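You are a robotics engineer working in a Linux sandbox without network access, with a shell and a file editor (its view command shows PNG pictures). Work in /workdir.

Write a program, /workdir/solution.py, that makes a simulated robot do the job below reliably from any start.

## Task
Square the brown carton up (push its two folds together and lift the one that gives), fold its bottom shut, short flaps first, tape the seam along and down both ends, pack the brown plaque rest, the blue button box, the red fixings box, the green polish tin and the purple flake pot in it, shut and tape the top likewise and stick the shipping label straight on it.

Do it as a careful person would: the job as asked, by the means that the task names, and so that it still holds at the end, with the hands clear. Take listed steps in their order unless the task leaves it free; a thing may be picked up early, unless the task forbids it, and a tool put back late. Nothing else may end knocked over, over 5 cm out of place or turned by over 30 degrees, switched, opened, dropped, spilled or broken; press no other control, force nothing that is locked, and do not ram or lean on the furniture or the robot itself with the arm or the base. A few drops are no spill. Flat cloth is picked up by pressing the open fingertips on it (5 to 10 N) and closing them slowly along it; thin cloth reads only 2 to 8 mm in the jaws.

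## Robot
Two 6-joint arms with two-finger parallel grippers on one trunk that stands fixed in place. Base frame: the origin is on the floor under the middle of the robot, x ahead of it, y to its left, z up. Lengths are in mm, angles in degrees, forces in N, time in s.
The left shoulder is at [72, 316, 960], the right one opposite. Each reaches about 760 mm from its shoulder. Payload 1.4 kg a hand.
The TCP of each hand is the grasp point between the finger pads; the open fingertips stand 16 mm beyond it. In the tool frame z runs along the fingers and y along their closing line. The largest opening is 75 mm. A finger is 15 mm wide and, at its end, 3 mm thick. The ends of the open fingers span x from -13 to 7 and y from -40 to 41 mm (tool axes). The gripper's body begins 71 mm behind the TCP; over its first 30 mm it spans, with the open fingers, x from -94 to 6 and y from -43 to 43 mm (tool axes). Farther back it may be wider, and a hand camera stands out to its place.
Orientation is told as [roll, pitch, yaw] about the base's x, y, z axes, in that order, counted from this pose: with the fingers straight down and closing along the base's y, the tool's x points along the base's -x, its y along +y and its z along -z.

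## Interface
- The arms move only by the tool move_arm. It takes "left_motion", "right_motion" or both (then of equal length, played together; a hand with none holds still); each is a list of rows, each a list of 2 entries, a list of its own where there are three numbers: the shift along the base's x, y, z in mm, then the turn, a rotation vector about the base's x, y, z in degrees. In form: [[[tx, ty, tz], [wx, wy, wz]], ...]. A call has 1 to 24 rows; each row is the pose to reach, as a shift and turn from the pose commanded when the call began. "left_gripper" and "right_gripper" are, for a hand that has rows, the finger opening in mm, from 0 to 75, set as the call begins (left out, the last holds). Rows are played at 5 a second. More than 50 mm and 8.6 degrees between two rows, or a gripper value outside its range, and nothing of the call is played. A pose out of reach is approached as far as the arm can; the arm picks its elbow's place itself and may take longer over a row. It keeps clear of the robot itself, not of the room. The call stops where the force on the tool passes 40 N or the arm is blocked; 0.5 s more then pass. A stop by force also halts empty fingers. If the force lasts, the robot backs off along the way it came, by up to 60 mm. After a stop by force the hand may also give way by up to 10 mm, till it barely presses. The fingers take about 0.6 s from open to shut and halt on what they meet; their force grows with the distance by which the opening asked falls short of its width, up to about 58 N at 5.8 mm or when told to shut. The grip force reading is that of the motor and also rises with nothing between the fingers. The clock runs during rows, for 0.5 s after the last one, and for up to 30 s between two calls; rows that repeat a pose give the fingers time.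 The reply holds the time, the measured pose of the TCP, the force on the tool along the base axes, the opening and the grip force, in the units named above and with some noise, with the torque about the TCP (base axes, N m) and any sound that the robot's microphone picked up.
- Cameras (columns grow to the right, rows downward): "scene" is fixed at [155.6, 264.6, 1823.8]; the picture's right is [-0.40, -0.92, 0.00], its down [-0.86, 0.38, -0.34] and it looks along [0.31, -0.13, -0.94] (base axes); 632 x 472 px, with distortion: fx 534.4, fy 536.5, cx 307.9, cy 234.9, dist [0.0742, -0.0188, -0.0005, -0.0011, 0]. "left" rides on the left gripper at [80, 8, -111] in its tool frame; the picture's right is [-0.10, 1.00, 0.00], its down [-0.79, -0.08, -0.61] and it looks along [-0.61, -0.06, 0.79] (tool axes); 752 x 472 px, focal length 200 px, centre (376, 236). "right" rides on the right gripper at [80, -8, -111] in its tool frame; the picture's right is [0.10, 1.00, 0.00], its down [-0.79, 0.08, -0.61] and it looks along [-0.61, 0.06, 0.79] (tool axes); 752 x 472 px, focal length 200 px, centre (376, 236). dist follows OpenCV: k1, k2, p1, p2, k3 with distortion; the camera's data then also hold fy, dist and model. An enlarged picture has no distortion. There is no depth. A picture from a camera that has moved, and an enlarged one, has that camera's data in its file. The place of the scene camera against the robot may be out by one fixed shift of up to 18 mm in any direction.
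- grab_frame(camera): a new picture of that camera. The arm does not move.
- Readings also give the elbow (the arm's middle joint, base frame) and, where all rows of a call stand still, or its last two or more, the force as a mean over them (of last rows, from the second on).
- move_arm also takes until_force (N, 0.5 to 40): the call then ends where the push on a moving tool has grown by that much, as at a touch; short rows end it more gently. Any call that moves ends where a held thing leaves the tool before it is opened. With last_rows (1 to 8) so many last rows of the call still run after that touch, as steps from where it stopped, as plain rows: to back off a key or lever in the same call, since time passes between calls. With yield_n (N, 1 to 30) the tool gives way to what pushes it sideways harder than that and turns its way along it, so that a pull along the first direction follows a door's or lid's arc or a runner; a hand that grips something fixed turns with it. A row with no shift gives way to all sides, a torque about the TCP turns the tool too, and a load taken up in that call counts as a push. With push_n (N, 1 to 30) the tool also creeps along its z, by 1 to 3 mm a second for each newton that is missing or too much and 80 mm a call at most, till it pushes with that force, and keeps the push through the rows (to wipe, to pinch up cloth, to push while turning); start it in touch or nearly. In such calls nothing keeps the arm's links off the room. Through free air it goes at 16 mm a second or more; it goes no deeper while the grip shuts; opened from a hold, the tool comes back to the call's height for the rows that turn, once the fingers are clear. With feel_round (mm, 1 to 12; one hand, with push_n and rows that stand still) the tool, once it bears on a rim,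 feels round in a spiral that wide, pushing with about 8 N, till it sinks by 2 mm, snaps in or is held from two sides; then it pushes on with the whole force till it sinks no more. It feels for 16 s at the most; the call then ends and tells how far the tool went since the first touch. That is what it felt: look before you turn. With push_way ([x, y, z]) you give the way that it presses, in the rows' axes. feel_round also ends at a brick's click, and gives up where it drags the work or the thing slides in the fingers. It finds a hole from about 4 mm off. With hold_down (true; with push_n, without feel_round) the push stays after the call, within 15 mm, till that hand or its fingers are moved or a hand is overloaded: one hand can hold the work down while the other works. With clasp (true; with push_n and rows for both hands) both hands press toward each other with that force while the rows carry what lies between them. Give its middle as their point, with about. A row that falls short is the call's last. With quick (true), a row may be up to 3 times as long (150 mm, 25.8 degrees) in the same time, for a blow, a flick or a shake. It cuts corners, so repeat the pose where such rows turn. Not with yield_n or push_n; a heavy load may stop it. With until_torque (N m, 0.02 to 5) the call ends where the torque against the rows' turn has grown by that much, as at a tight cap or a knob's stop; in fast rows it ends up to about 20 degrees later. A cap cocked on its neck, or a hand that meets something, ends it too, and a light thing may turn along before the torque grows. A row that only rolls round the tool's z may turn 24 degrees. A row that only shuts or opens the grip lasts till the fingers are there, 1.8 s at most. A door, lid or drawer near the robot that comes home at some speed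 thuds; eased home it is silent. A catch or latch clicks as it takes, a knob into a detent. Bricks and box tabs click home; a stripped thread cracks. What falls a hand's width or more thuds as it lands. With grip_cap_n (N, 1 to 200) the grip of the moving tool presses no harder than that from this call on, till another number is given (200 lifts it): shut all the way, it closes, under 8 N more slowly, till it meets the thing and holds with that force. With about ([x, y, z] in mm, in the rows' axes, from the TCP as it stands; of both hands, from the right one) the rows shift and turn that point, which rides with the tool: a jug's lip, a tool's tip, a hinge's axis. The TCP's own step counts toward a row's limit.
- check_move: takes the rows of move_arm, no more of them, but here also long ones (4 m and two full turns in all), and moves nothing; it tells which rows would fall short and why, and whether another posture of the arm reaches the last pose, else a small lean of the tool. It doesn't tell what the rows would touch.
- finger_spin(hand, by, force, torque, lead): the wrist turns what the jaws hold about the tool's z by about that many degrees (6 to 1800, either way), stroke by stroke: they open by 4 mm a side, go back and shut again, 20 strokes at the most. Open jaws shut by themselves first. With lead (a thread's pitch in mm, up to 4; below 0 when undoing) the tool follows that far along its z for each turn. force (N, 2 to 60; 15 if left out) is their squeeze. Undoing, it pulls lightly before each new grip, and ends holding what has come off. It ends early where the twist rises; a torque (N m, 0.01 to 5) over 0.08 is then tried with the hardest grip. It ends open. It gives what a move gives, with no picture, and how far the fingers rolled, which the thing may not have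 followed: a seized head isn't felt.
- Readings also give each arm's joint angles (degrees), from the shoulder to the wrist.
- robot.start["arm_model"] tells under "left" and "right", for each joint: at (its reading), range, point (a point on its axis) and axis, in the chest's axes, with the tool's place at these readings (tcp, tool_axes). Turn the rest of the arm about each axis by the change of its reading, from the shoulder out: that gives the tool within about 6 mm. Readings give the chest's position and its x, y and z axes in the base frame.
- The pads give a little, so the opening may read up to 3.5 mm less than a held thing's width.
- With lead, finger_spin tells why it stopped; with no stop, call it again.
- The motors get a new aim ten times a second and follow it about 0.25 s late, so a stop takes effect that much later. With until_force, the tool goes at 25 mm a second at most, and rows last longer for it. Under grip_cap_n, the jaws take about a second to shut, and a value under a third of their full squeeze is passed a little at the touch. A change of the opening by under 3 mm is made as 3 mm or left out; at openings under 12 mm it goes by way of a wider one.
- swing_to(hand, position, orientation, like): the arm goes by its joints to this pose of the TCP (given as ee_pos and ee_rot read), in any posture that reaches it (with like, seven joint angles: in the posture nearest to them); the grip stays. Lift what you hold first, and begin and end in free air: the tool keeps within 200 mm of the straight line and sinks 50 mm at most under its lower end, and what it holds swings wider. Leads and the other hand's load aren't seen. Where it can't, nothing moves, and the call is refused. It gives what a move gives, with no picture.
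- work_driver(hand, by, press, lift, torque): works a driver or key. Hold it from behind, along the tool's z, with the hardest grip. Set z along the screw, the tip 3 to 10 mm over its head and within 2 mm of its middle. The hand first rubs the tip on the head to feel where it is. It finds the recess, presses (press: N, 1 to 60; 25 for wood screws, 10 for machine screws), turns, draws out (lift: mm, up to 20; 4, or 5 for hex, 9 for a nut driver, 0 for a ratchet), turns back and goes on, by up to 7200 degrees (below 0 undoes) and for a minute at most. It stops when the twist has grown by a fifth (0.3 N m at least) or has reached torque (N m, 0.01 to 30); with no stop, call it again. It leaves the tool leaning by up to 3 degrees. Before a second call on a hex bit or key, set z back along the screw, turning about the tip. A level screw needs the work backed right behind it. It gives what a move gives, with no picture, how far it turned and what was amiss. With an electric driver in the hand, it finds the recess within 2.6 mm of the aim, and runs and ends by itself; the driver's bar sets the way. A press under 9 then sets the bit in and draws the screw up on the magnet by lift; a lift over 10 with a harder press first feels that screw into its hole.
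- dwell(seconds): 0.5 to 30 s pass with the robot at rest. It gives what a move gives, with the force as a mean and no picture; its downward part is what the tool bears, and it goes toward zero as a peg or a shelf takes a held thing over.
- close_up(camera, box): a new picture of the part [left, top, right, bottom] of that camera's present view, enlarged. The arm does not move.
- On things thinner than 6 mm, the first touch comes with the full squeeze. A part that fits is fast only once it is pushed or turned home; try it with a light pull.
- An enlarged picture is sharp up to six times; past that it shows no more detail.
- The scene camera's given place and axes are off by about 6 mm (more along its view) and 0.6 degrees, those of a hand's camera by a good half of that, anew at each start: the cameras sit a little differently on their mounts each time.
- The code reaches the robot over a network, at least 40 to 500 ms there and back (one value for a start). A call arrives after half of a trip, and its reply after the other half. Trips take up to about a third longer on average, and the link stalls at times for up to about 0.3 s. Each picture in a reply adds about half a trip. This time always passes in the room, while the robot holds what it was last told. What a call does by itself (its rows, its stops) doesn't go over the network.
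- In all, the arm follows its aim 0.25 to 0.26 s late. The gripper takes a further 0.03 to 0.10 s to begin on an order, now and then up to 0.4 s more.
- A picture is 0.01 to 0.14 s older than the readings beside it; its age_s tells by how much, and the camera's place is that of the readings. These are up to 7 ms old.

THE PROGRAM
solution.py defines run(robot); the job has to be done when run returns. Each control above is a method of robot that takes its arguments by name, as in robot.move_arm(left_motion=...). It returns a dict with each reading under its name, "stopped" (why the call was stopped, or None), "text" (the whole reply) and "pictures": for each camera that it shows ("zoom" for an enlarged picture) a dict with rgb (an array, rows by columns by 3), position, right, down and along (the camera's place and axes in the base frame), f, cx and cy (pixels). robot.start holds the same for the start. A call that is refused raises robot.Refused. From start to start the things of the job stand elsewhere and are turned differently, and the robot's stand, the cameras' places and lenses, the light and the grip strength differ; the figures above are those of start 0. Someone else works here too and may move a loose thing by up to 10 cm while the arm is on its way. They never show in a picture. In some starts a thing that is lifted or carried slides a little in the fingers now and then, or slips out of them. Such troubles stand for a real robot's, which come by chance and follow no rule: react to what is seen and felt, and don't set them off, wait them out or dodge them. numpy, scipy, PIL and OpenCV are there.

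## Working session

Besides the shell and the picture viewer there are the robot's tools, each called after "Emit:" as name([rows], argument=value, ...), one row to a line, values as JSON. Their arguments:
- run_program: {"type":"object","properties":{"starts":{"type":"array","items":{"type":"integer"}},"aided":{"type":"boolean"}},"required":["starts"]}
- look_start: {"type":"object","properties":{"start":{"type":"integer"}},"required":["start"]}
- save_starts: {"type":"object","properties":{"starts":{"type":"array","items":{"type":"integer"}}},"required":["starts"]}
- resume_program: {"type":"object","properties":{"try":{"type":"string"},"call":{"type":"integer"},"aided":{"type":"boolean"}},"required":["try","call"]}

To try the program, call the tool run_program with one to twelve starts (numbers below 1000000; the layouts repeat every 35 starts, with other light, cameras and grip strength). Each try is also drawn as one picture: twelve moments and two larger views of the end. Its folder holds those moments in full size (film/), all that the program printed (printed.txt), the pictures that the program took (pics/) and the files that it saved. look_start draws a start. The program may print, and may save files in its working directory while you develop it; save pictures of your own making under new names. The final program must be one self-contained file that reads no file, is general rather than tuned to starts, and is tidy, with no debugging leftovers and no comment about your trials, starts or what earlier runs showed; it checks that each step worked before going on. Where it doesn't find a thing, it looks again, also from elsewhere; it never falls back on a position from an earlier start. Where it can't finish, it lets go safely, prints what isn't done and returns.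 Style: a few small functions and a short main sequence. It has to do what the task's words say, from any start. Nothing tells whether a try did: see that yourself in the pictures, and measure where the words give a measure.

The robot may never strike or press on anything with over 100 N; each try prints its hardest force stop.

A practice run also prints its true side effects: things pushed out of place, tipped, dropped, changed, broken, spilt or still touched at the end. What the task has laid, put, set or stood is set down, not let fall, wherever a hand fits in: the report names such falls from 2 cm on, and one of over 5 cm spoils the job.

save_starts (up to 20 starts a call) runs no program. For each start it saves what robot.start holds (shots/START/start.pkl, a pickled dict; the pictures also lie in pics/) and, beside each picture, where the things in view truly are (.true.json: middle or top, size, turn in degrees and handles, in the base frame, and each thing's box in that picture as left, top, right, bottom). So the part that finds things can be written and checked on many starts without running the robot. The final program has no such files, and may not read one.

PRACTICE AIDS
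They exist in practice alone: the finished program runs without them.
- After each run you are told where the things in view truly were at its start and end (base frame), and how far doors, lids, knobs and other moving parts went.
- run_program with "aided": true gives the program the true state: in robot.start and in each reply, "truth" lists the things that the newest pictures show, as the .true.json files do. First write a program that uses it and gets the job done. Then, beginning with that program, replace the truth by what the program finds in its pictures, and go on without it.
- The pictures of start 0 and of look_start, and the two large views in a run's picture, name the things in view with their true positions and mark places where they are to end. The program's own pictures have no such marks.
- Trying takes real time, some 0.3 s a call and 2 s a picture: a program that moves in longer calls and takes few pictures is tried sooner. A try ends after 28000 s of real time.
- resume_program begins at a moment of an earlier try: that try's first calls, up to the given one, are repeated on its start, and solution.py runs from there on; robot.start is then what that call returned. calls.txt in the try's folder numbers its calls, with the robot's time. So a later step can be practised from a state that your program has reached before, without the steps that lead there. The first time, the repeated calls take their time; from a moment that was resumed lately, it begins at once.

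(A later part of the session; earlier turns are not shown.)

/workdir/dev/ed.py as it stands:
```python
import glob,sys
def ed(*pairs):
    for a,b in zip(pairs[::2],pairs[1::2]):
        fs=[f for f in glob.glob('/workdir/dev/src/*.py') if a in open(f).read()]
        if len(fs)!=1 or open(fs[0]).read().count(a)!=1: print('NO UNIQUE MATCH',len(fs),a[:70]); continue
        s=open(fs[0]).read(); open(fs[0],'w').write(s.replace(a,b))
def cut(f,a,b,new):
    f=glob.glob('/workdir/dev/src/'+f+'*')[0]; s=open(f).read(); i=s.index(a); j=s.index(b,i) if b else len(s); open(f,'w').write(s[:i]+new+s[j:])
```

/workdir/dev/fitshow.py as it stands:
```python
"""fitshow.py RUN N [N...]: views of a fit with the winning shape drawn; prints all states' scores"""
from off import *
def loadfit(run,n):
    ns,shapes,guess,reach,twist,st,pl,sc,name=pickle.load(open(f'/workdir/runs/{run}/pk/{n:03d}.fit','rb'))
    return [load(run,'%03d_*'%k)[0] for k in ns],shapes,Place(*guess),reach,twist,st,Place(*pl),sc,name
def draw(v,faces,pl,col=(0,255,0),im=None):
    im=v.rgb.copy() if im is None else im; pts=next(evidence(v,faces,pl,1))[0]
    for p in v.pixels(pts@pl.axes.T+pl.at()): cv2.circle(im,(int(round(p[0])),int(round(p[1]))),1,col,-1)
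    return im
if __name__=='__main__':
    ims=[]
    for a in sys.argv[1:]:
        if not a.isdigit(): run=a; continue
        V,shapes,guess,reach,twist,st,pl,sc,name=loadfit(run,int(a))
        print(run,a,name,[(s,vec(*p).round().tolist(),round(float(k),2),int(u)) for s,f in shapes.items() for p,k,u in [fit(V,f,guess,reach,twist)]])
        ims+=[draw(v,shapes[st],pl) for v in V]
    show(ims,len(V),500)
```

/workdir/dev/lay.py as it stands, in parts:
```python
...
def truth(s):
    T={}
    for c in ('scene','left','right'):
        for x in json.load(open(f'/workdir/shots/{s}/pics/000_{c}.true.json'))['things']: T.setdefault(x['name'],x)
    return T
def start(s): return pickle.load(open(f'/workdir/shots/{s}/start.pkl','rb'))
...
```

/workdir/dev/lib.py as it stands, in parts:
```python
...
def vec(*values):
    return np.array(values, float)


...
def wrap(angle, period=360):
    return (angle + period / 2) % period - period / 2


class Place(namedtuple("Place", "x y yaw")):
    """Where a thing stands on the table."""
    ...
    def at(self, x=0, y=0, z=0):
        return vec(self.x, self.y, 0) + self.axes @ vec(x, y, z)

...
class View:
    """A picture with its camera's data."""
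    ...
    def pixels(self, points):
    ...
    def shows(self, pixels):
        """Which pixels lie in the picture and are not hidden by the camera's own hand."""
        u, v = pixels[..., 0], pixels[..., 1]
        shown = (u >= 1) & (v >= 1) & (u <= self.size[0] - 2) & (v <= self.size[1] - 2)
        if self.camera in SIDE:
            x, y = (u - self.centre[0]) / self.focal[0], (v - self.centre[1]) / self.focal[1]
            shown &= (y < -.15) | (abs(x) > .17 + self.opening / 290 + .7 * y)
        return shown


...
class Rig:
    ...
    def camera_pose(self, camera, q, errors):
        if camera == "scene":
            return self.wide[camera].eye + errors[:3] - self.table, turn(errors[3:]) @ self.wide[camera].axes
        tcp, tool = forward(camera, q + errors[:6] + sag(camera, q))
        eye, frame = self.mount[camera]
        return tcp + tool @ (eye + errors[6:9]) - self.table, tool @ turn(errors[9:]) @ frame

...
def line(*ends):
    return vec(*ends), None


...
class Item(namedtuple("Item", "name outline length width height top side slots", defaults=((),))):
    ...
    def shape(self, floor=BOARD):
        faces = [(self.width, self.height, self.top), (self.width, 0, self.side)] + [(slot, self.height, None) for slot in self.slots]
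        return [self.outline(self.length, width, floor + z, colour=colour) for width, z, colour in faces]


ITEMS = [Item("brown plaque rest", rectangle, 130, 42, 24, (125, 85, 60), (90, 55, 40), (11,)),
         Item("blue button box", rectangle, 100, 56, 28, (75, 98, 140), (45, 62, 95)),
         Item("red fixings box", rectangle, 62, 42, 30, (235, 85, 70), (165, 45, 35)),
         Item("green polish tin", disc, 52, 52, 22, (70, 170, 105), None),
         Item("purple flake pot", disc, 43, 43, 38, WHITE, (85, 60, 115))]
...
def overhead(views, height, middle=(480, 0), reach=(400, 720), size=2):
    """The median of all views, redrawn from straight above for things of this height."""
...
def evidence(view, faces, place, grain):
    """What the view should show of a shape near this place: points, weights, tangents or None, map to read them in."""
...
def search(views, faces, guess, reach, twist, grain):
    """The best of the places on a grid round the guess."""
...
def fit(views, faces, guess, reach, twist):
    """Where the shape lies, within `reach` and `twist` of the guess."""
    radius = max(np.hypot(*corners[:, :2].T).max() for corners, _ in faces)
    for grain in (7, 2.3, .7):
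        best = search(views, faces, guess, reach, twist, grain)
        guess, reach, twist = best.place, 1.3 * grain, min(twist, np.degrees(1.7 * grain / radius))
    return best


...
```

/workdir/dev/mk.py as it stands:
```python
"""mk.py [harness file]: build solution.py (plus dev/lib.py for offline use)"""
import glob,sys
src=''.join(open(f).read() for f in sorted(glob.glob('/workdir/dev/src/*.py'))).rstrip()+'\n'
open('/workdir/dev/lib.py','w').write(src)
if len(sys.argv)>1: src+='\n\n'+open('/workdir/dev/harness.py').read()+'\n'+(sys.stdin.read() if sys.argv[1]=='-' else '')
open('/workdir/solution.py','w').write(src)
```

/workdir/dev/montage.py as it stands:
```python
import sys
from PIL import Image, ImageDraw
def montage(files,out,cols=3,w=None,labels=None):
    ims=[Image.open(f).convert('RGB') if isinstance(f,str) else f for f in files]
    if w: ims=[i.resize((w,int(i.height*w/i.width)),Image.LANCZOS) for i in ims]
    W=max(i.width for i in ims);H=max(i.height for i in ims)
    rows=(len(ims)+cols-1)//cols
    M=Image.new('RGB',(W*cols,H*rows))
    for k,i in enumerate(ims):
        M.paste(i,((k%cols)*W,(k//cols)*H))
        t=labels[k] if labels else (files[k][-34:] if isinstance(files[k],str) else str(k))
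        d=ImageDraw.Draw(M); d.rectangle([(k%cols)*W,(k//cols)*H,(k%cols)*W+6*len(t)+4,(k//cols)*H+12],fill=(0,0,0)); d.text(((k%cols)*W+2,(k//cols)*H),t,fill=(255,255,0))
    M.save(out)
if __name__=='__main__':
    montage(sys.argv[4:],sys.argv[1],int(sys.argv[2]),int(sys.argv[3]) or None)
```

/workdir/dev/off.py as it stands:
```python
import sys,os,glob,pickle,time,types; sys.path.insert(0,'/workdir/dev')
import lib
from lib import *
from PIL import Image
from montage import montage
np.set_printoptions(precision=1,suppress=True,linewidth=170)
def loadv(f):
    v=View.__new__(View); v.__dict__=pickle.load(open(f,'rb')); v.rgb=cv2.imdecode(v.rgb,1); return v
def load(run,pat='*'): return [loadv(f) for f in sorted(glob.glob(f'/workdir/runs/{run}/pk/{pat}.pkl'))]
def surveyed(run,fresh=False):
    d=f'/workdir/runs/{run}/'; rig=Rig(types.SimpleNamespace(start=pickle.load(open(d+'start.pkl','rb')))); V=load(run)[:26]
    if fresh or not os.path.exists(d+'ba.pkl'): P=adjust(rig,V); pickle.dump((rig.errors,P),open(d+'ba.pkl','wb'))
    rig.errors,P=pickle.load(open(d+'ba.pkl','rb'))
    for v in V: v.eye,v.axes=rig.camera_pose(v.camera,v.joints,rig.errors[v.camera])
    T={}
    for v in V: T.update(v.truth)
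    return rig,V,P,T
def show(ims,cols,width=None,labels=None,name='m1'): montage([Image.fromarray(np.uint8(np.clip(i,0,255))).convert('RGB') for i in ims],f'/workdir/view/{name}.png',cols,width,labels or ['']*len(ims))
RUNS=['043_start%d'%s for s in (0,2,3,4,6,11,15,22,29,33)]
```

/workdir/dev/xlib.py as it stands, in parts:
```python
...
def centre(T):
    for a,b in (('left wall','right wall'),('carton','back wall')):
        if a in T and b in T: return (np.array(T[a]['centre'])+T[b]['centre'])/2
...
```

```bash
cd /workdir/dev; cat src/2_calib.py
```

```text
# ---------------------------------------------------------------- self-calibration

SURVEY = [(-25, 35, 70, 65, 55, 5), (-15, -15, 135, 25, 75, -90), (15, 15, 100, 60, 75, -95),
          (35, 15, 110, 55, 130, -105), (30, -15, 135, 10, 120, -100), (35, -10, 75, 60, 105, -95),
          (5, 20, 75, 75, 70, 35), (15, 35, 70, 70, 105, 80), (5, 25, 100, 55, 40, 95), (0, 15, 130, -25, 40, 100)]
ARM_ERRORS = [2, .3, .3, 3, 3, 3] + [3] * 3 + [.3] * 3
SCENE_ERRORS = [15] * 3 + [1] * 3
FEATURE_PLANES = [(vec(800, 650, 17), -X, 1300, 620), (vec(870, 400, 310), -unit(vec(.53, 0, 1)), 900, 420)]


def features(view, corner, down, width, height):
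    """SIFT features of the view as redrawn on a plane: place on it, descriptor, and ray in the camera."""
    pixels = view.pixels(corner - np.arange(width)[None, :, None] * Y + np.arange(height)[:, None, None] * down)
    grey = sample(cv2.cvtColor(view.rgb, cv2.COLOR_RGB2GRAY), pixels)
    a, b = np.gradient(pixels[::4, ::4], 4, axis=(0, 1))
    sharp = abs(a[..., 0] * b[..., 1] - a[..., 1] * b[..., 0]) > .2 * np.sqrt((a * a + b * b).sum(-1))
    mask = cv2.erode(np.uint8(sharp & view.shows(pixels[::4, ::4])), np.ones((5, 5)))
    sift = cv2.SIFT_create(contrastThreshold=.015, edgeThreshold=8)
    found = sift.detect(grey, cv2.resize(mask, (width, height)))
    keys = {(round(k.pt[0]), round(k.pt[1])): k for k in found if 2.5 < k.size < 16}.values()
    if len(keys) < 3:
        return None
    for key in keys:
        key.angle = 0
    keys, descriptors = sift.compute(grey, list(keys))
    spots = np.array([key.pt for key in keys]) - .25
    return spots, descriptors, unit((corner - spots[:, :1] * Y + spots[:, 1:] * down - view.eye) @ view.axes)


def distances(a, b):
    return np.sqrt(np.maximum((a * a).sum(1)[:, None] + (b * b).sum(1) - 2 * a @ b.T, 0))


def matches(a, b):
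    """Pairs of features that look alike and whose neighbours moved alike."""
    unlike = np.where(distances(a[0], b[0]) < 110, distances(a[1], b[1]), 1e4)
    partner, ranked = unlike.argmin(1), np.sort(unlike, axis=1)
    mutual = unlike.argmin(0)[partner] == np.arange(len(partner))
    own = np.flatnonzero(mutual & (ranked[:, 0] < np.minimum(.6 * ranked[:, 1], 200)))
    shift, apart = a[0][own] - b[0][partner[own]], distances(a[0][own], a[0][own])
    own = own[((distances(shift, shift) < 1.5 + .08 * apart) & (apart < 90)).sum(1) >= 3]
    return np.column_stack([own, partner[own]])


def sightings(views):
    """For features seen three times or more: index of the view, index of the feature, ray."""
    seen_in, rays, pairs = [], [], [np.zeros((0, 2), int)]
    for plane in FEATURE_PLANES:
        earlier = []
        for i, view in enumerate(views):
            found = features(view, *plane)
            if found:
                pairs += [matches(found, other) + (len(rays), first) for first, other in earlier]
                earlier.append((len(rays), found))
                rays += list(found[2])
                seen_in += [i] * len(found[2])
    pairs = np.concatenate(pairs)
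    if len(pairs) < 100:
        raise Failed("the cameras show too little to calibrate the arms")
    feature = connected_components(coo_matrix((np.ones(len(pairs)), pairs.T), (len(rays),) * 2), directed=False)[1]
    keep = np.bincount(feature)[feature] >= 3
    return np.array(seen_in)[keep], np.unique(feature[keep], return_inverse=True)[1], np.array(rays)[keep]


def sums(index, values):
    total = np.zeros((index.max() + 1,) + values.shape[1:])
    np.add.at(total, index, values)
    return total


def across(directions):
    return np.eye(3) - directions[:, :, None] * directions[:, None, :]


def triangulate(feature, eyes, rays, weight, tolerance):
    """Points nearest to their rays, with a robust weight for each ray."""
    for _ in range(3):
        pull = across(rays) * weight[:, None, None]
        points = np.linalg.solve(sums(feature, pull) + 1e-9 * np.eye(3), sums(feature, pull @ eyes[..., None]))[..., 0]
        reach = np.maximum(np.linalg.norm(points[feature] - eyes, axis=1), 100)
        miss = 1000 * np.linalg.norm(unit(points[feature] - eyes) - rays, axis=1)
        weight = (1000 / reach / (1 + (miss / tolerance) ** 2)) ** 2
    return points, weight, reach, miss


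def adjust(rig, views):
    """Bundle adjustment of joint offsets and camera mounts. Gives the well-seen feature points."""
    seen_in, feature, rays = sightings(views)
    spread = vec(*ARM_ERRORS * 2, *SCENE_ERRORS, *[.1] * 6 * len(views))
    columns = {"left": np.arange(12), "right": np.arange(12, 24), "scene": np.arange(24, 30)}
    state, weight = np.zeros(len(spread)), np.ones(len(rays))
    for tolerance in (40, 20, 10, 10, 5, 5, 3, 3, 3, 2, 2, 2):
        poses, slopes = [], np.zeros((len(views), 6, len(state)))
        for i, view in enumerate(views):
            shared, own = columns[view.camera], np.arange(6) + 30 + 6 * i
            errors = state[shared]
            errors[:6] += state[own] * (view.camera in SIDE)
            poses.append(rig.camera_pose(view.camera, view.joints, errors))
            for column, nudge in zip(shared, np.eye(len(shared)) / 100):
                eye, frame = rig.camera_pose(view.camera, view.joints, errors + nudge)
                slopes[i, :, column] = 100 * np.r_[eye - poses[i][0], np.radians(turn_of(frame @ poses[i][1].T))]
            slopes[i][:, own] = slopes[i][:, shared[:6]] * (view.camera in SIDE)
        eyes, frames = (np.array(part)[seen_in] for part in zip(*poses))
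        directions = (frames @ rays[..., None])[..., 0]
        points, weight, reach, miss = triangulate(feature, eyes, directions, weight, tolerance)
        towards = unit(points[feature] - eyes)
        by_point, root = across(towards), np.sqrt(weight)[:, None, None]
        by_pose = np.concatenate([-by_point, np.cross(np.eye(3), directions[:, None]) * reach[:, None, None]], 2)
        system = root * np.concatenate([by_pose @ slopes[seen_in], ((towards - directions) * reach[:, None])[..., None]], 2)
        stiffness = sums(feature, by_point * root ** 2) + 1e-9 * np.eye(3)
        system -= root * by_point @ np.linalg.solve(stiffness, sums(feature, root * by_point @ system))[feature]
        system = system.reshape(-1, len(state) + 1)
        normal = system.T @ system
        state -= np.linalg.solve(normal[:-1, :-1] + np.diag(spread ** -2), normal[:-1, -1] + state / spread ** 2)
    if np.median(miss) > 5:
        raise Failed("the pictures do not agree with the arms' readings")
    rig.errors = {camera: state[index] for camera, index in columns.items()}
    return points[np.linalg.inv(stiffness)[:, 2, 2] < 1]


def survey(rig):
    """Pictures of the table from many postures of both arms."""
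    views = []
    for q in SURVEY:
        rig.swing(grip=0, rest=2, **{hand: rig.posture(hand, vec(*q)) for hand in SIDE})
        views += [rig.look(hand) for hand in SIDE]
    stand_back(rig)
    views += [rig.look(camera) for camera in ("left", "right", "scene")]
    return views + [rig.look("scene", np.array([(x, y + side, 0) for x in (300, 750) for side in (-200, 200)]))
                    for y in (-380, 0, 380)]


def watching(hand, y=0):
    return Aim(vec(330, y + 270 * SIDE[hand], 370), pointing(-52 * SIDE[hand], 43))


def stand_back(rig, y=0):
    rig.swing(rest=1, **{hand: watching(hand, y) for hand in SIDE})
```

```bash
cd /workdir/dev; export OMP_NUM_THREADS=1; python - <<'E'
from fitshow import *
ims=[]
for run,n in (('072_start13',243),('072_start13',250),('072_start13',278),('072_start17',236)):
    V,shapes,guess,reach,twist,st,pl,sc,name=loadfit(run,n); sh=lib.ITEMS[0].shape(); p,s,u=lib.fit(V,sh,guess,reach,twist); print(guess,p,s)
    c=V[0].pixels(p.at(z=30)).astype(int); im=draw(V[0],sh,p)
    for i in (V[0].rgb,im): ims.append(cv2.resize(cv2.getRectSubPix(i,(300,220),(float(c[0]),float(c[1]))),None,fx=1.3,fy=1.3))
show(ims,4,390)
E
```

```text
Place(x=np.float64(405.1552608695652), y=np.float64(271.77808695652175), yaw=np.float64(-87.50461686696814)) Place(x=np.float64(405.7532608695652), y=np.float64(275.55279283887467), yaw=np.float64(-86.84868758628548)) 2.299675233557894
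Place(x=np.float64(388.7528491048593), y=np.float64(274.65108695652174), yaw=np.float64(-86.84868758628548)) Place(x=np.float64(382.52584910485933), y=np.float64(272.25908695652174), yaw=np.float64(-86.84868758628548)) 1.3186698176620255
Place(x=np.float64(387.6738491048593), y=np.float64(280.28008695652164), yaw=np.float64(-86.84868758628548)) Place(x=np.float64(387.0758491048593), y=np.float64(283.27008695652165), yaw=np.float64(-86.84868758628548)) 1.562120633101962
Place(x=np.float64(444.6193913043478), y=np.float64(346.6228260869565), yaw=np.float64(-81.84407071931733)) Place(x=np.float64(444.6193913043478), y=np.float64(348.89782608695646), yaw=np.float64(-82.49999999999999)) 2.2136222046704805
```

View /workdir/view/m1.png

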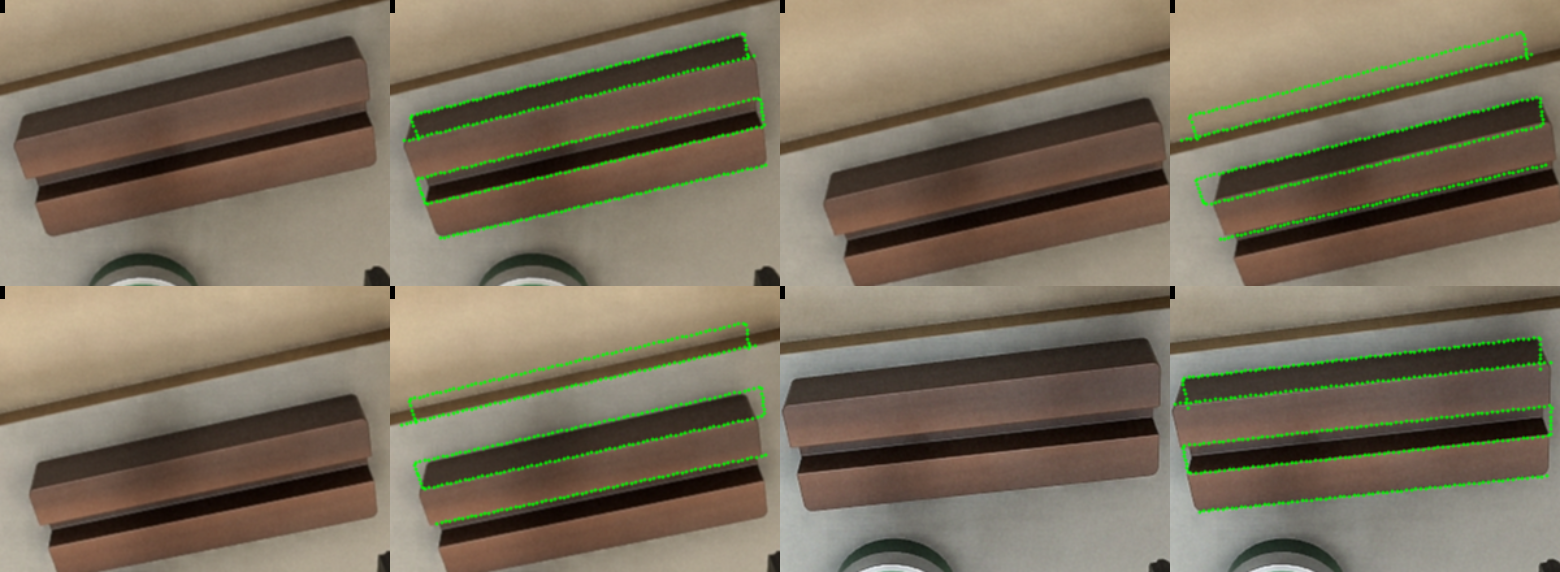

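```bash
cd /workdir/dev; export OMP_NUM_THREADS=1; python - <<'E'
from ed import *
ed('''        guess, reach, twist = best.place, 1.3 * grain, min(twist, np.degrees(1.7 * grain / radius))''',
'''        guess, reach, twist = best.place, grain * max(1.3, 280 / max(radius, 60)), min(twist, np.degrees(1.7 * grain / radius))''')
E
python mk.py; time python ib.py; cat off.py; cat lay.py | head -30
```

```text
brown plaque rest  n27 med 3.5 score min 1.30 med 2.10 yaw 1 bad: 70_10:276=7 72_13:250=8 72_13:257=8 72_13:264=7 72_13:271=25 72_13:278=27 72_13:285=27 72_13:299=26 72_13:306=28
blue button box    n25 med 2.1 score min 0.81 med 2.03 yaw 88 bad: 63_9:268=93 70_1:235=113 70_10:292=42 70_10:295=12 70_10:298=14
red fixings box    n30 med 3.0 score min 0.92 med 2.05 yaw 5 bad: 63_9:246=179 70_10:314=37 70_10:317=9 70_10:320=13
green polish tin   n15 med 2.4 score min 1.37 med 1.66 yaw 0 bad: 70_10:235=37 70_10:238=10
purple flake pot   n18 med 2.9 score min 1.67 med 2.04 yaw 0 bad: 70_10:254=46 70_10:257=10 70_10:260=12
import sys,os,glob,pickle,time,types; sys.path.insert(0,'/workdir/dev')
import lib
from lib import *
from PIL import Image
from montage import montage
np.set_printoptions(precision=1,suppress=True,linewidth=170)
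def loadv(f):
    v=View.__new__(View); v.__dict__=pickle.load(open(f,'rb')); v.rgb=cv2.imdecode(v.rgb,1); return v
def load(run,pat='*'): return [loadv(f) for f in sorted(glob.glob(f'/workdir/runs/{run}/pk/{pat}.pkl'))]
def surveyed(run,fresh=False):
    d=f'/workdir/runs/{run}/'; rig=Rig(types.SimpleNamespace(start=pickle.load(open(d+'start.pkl','rb')))); V=load(run)[:26]
    if fresh or not os.path.exists(d+'ba.pkl'): P=adjust(rig,V); pickle.dump((rig.errors,P),open(d+'ba.pkl','wb'))
    rig.errors,P=pickle.load(open(d+'ba.pkl','rb'))
    for v in V: v.eye,v.axes=rig.camera_pose(v.camera,v.joints,rig.errors[v.camera])
    T={}
    for v in V: T.update(v.truth)
    return rig,V,P,T
def show(ims,cols,width=None,labels=None,name='m1'): montage([Image.fromarray(np.uint8(np.clip(i,0,255))).convert('RGB') for i in ims],f'/workdir/view/{name}.png',cols,width,labels or ['']*len(ims))
RUNS=['043_start%d'%s for s in (0,2,3,4,6,11,15,22,29,33)]
import json,pickle,numpy as np
def truth(s):
    T={}
    for c in ('scene','left','right'):
        for x in json.load(open(f'/workdir/shots/{s}/pics/000_{c}.true.json'))['things']: T.setdefault(x['name'],x)
    return T
def start(s): return pickle.load(open(f'/workdir/shots/{s}/start.pkl','rb'))
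if __name__=='__main__':
  names=set()
  for s in range(35):
    T=truth(s); d=start(s); names|=set(T)
    def f(n):
        x=T.get(n)
        if not x: return '      -        '
        c=x.get('centre',x.get('top')); return '%4d %4d %3d %4d'%(c[0],c[1],c[2],x['yaw'])
    p=d['pictures']['scene']
    print('%2d'%s,'C',f('brown carton inside'),'|G',f('red tape gun'),'|L',f('shipping label'),'|tin',f('green polish tin'),'|cam',p['position'].round().astype(int),int(p['f']))
  print(names)
real	0m45.288s
user	1m23.068s
sys	0m5.157s
```

```bash
cd /workdir/dev; export OMP_NUM_THREADS=1; python - <<'E'
from fitshow import *
C=pickle.load(open('/tmp/icases.pkl','rb'))
ims=[]
for run,n,name,guess,true,z in C:
    if run=='072_start13' and n in(250,278):
        V=load(run,'%03d_*'%n); sh=lib.ITEMS[0].shape(); g=Place(*guess); t=Place(true[0],true[1],wrap(true[2]-g.yaw,180)+g.yaw)
        b=search(V,sh,g,115,90,7); print('coarse',vec(*b.place),b.score,'true',vec(*t))
        for grain in (7,2.3,.7):
            for p in (b.place,t):
                r=search(V,sh,p,8,2,grain); e=search(V,[(c,None) for c,_ in sh],r.place,0,0,grain); print(grain,vec(*r.place),'%.2f edge %.2f'%(r.score,e.score))
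        ims+=[V[0].rgb*V[0].shows(np.stack(np.meshgrid(np.arange(V[0].size[0]),np.arange(V[0].size[1])),-1))[...,None]]+[255*e[3] for e in list(evidence(V[0],sh,t,.7))[1:]]
show(ims,3,500)
E
```

```text
coarse [388.8 274.7 -86.8] 2.602497677432207 true [407.4 273.1 -86.6]
7 [384.8 274.7 -86.8] 2.67 edge 2.36
7 [407.4 277.1 -86.6] 2.54 edge 2.34
2.3 [382.8 272.7 -86.8] 1.54 edge 1.22
2.3 [407.4 277.1 -86.6] 1.86 edge 1.56
0.7 [391.4 276.  -86.8] 1.44 edge 1.15
0.7 [407.4 276.4 -86.6] 2.01 edge 1.72
coarse [387.7 280.3 -86.8] 2.711700832139306 true [413.3 279.1 -86.6]
7 [387.7 280.3 -86.8] 2.71 edge 2.40
7 [413.3 283.1 -84.6] 2.35 edge 2.29
2.3 [387.7 278.3 -86.8] 1.66 edge 1.31
2.3 [413.3 283.1 -86.6] 1.70 edge 1.50
0.7 [387.  284.9 -86.8] 1.56 edge 1.21
0.7 [413.3 286.5 -86.6] 1.82 edge 1.62
```

View /workdir/view/m1.png

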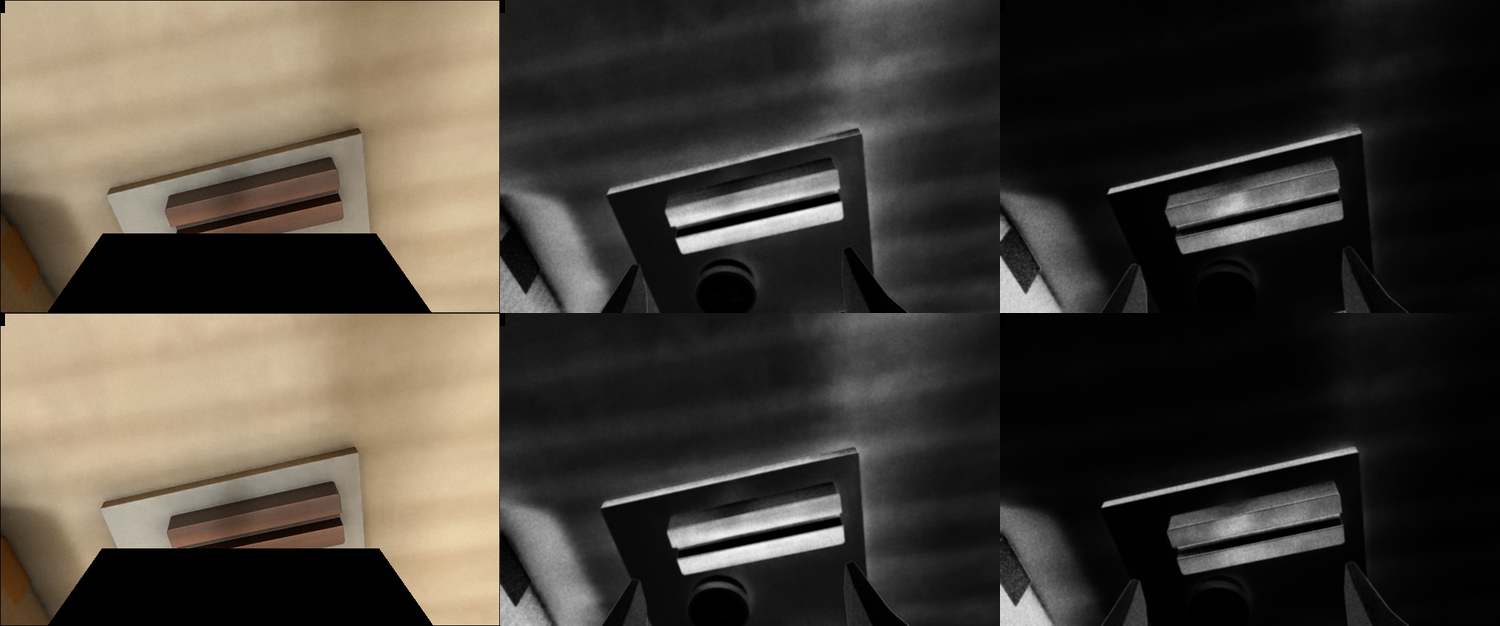

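```bash
cd /workdir/dev; export OMP_NUM_THREADS=1; grep -m3 "SEE.*gun" ../runs/072_start13/log.txt; python - <<'E'
from fitshow import *
import re
n=int(re.search(r'SEE (\d+) \S+ tape gun',open('/workdir/runs/072_start13/log.txt').read())[1])
ims=[]
a=View('left',pickle.load(open('/workdir/shots/0/start.pkl','rb'))['pictures']['left']); a.opening=75
for v in (a,load('072_start13','%03d_*'%n)[0],load('072_start13','035_*')[0]):
    m=v.shows(np.stack(np.meshgrid(np.arange(v.size[0]),np.arange(v.size[1])),-1)); im=v.rgb.copy(); im[~m]=im[~m]*.7+vec(0,60,0)
    for y in np.arange(-1,1.1,.5): r=int(v.centre[1]+y*v.focal[1]); cv2.line(im,(0,r),(760,r),(255,255,0))
    for x in np.arange(-1,1.1,.5): r=int(v.centre[0]+x*v.focal[0]); cv2.line(im,(r,0),(r,500),(255,255,0))
    ims.append(im); print(v.opening,v.focal,v.centre)
show(ims,3,520)
E
```

```text
SEE 125 t275 tape gun -15 [ 453.8 -332.8    1.8] off [ 7.4 -0.6  2.4] s1.46 cpu2
SEE 162 t365 tape gun 0 [ 437.4 -332.8   -1. ] off [-9.  -0.6 -0.3] s1.88 cpu2
75 [199.7 199.7] [375.5 235.5]
54.8 [361. 361.] [359.2 426.1]
0.0 [199.7 199.7] [375.5 235.5]
```

View /workdir/view/m1.png

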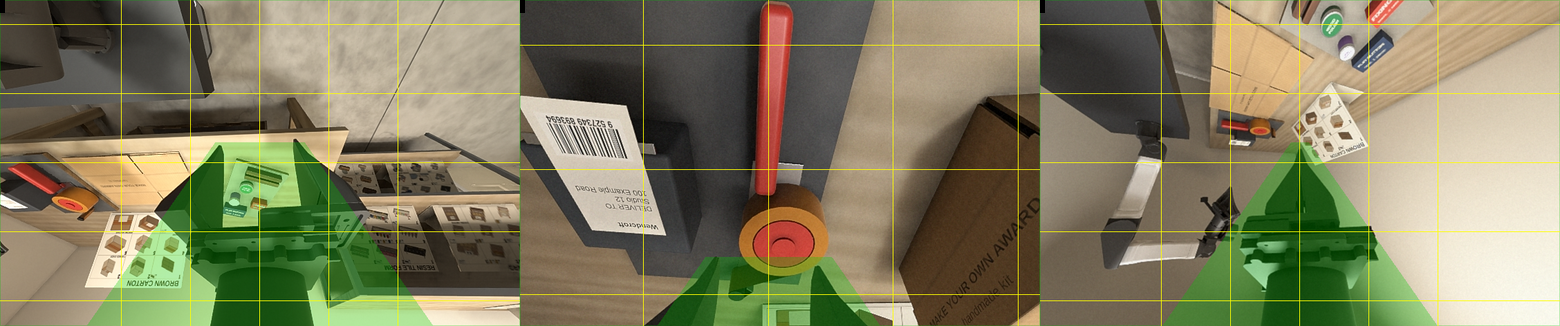

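```bash
cd /workdir/dev; export OMP_NUM_THREADS=1; python - <<'E'
from ed import *
ed('''            x, y = (u - self.centre[0]) / self.focal[0], (v - self.centre[1]) / self.focal[1]
            shown &= (y < -.15) | (abs(x) > .17 + self.opening / 290 + .7 * y)''',
'''            x, y = abs(u - self.centre[0]) / self.focal[0] - self.opening / 290, (v - self.centre[1]) / self.focal[1]
            shown &= (y < -.15) | (x > .17 + .7 * y) | (x < -.02) & (y < .33)''',
'''grain * max(1.3, 280 / max(radius, 60)),''','''1.3 * grain,''')
E
python mk.py; time python ib.py;  python - <<'E'
from ed import *
ed('''best.place, 1.3 * grain,''','''best.place, grain * max(1.3, 280 / max(radius, 60)),''')
E
python mk.py; time python ib.py plaque
```

```text
brown plaque rest  n27 med 2.9 score min 1.27 med 2.21 yaw 1 bad: 70_10:276=7 72_13:264=25 72_13:278=9 72_13:285=8 72_13:306=7
blue button box    n25 med 2.4 score min 1.04 med 2.10 yaw 88 bad: 63_9:268=93 70_10:292=42 70_10:295=12 70_10:298=14
red fixings box    n30 med 3.1 score min 0.93 med 2.06 yaw 5 bad: 63_9:246=179 70_10:314=37 70_10:317=10 70_10:320=12
green polish tin   n15 med 2.3 score min 1.38 med 1.68 yaw 0 bad: 70_10:235=37 70_10:238=10
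purple flake pot   n18 med 2.8 score min 1.67 med 2.04 yaw 0 bad: 70_10:254=46 70_10:257=10 70_10:260=12
brown plaque rest  n27 med 2.6 score min 1.64 med 2.22 yaw 1 bad: 70_10:276=7 72_13:278=6 72_13:285=6
real	0m23.962s
user	0m45.445s
sys	0m0.894s

real	0m14.275s
user	0m25.283s
sys	0m1.480s
```

```bash
cd /workdir/dev; export OMP_NUM_THREADS=1; cat > sb.py <<'E'
"""survey benchmark: initial finds of items, gun, label against the truth (rigid fit)"""
from off import *
from multiprocessing import Pool
import lay
def rig_of(run):
    f=sorted(glob.glob(f'/workdir/runs/{run}/state_*.pkl'),key=lambda f:int(f.split('_')[-1][:-4]))[0]
    d,b,items,reply=pickle.load(open(f,'rb')); rig=Rig.__new__(Rig); rig.__dict__=d
    for c,x in list(d['wide'].items()): rig.wide[c]=View.__new__(View); rig.wide[c].__dict__=x
    V=[loadv(f) for f in sorted(glob.glob(f'/workdir/runs/{run}/pk/*.pkl'))[:26]]
    for v in V: v.eye,v.axes=rig.camera_pose(v.camera,v.joints,rig.errors[v.camera])
    return rig,V,b
def one(run):
    rig,V,b=rig_of(run); T=lay.truth(int(run.split('start')[1])%35)
    F=[lib.fit([overhead(V,i.shape()[0][0][0,2])],i.shape(),Place(480,400,0),320,i.twist) for i in lib.ITEMS]
    e=np.array([vec(*f.place[:2])-T[i.name]['centre'][:2] for f,i in zip(F,ITEMS)]); e-=np.median(e,0)
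    return '%s %s %s'%(run,np.hypot(*e.T),' '.join('%.2f'%f.score for f in F))
if __name__=='__main__':
    cv2.setNumThreads(1); R=[d.split('/')[-1] for p in sys.argv[1:] for d in sorted(glob.glob('/workdir/runs/'+p))]
    print('\n'.join(Pool(2).map(one,R,1)))
E
time python sb.py '070_*' '072_*'
```

```text
070_start0 [0.  1.3 1.4 2.7 1. ] 2.05 1.59 1.59 1.42 3.00
070_start1 [1.8 3.1 1.9 0.9 2.1] 2.18 1.62 1.53 1.50 2.78
070_start10 [9.2 6.1 1.3 1.8 4.4] 2.10 1.56 1.23 1.77 2.49
070_start11 [2.1 0.8 1.3 1.9 0.8] 1.85 1.57 1.56 1.82 2.91
070_start13 [1.9 2.  0.5 0.  0.1] 1.69 1.85 1.56 1.75 2.88
070_start14 [0.9 1.6 2.  0.  0.9] 1.69 1.60 1.67 1.61 2.84
070_start19 [ 6.3 15.2  4.9  1.2  1. ] 1.88 1.15 1.38 1.46 2.93
070_start2 [2.9 1.3 1.2 0.8 0. ] 2.18 1.72 1.30 1.70 2.71
070_start3 [2.8 4.2 1.5 1.5 1.2] 1.73 1.37 1.81 1.65 2.74
070_start33 [3.3 0.2 0.7 1.7 0.1] 2.00 1.89 1.64 1.43 2.47
070_start5 [3.2 0.4 1.5 0.  0.9] 1.77 1.91 1.77 1.75 2.66
070_start7 [4.2 4.1 1.2 1.9 2. ] 1.92 1.56 1.45 1.59 2.67
072_start12 [4.8 5.4 0.3 0.6 1.6] 2.04 1.30 1.33 1.31 2.58
072_start13 [2.3 2.3 0.5 0.  0.1] 1.66 1.75 1.54 1.75 2.87
072_start15 [3.9 0.5 0.8 1.4 0. ] 2.16 2.01 1.72 1.64 2.73
072_start16 [3.5 4.  1.8 2.2 1.6] 2.10 1.60 1.60 1.80 2.85
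072_start17 [1.2 2.  0.4 1.8 0.6] 1.62 2.01 1.56 1.68 2.36
072_start18 [0.9 2.  3.2 0.6 0.5] 1.66 2.03 1.31 1.71 2.69
072_start2 [3.2 0.6 1.4 0.9 0. ] 2.10 1.67 1.37 1.69 2.67
072_start20 [3.9 2.5 0.7 2.4 0.4] 2.09 1.80 1.79 1.59 2.74
072_start4 [7.6 2.2 1.7 1.5 0. ] 1.90 1.78 1.28 1.42 2.57
072_start6 [2.6 3.4 2.6 0.2 1.7] 1.87 1.95 1.36 1.75 2.68
072_start8 [7.6 3.  2.1 3.6 0.1] 1.89 1.69 1.39 1.67 3.02
072_start9 [1.9 1.9 1.2 0.  1.6] 1.88 1.54 1.39 1.73 2.68
real	2m9.819s
user	3m57.874s
sys	0m15.738s
```

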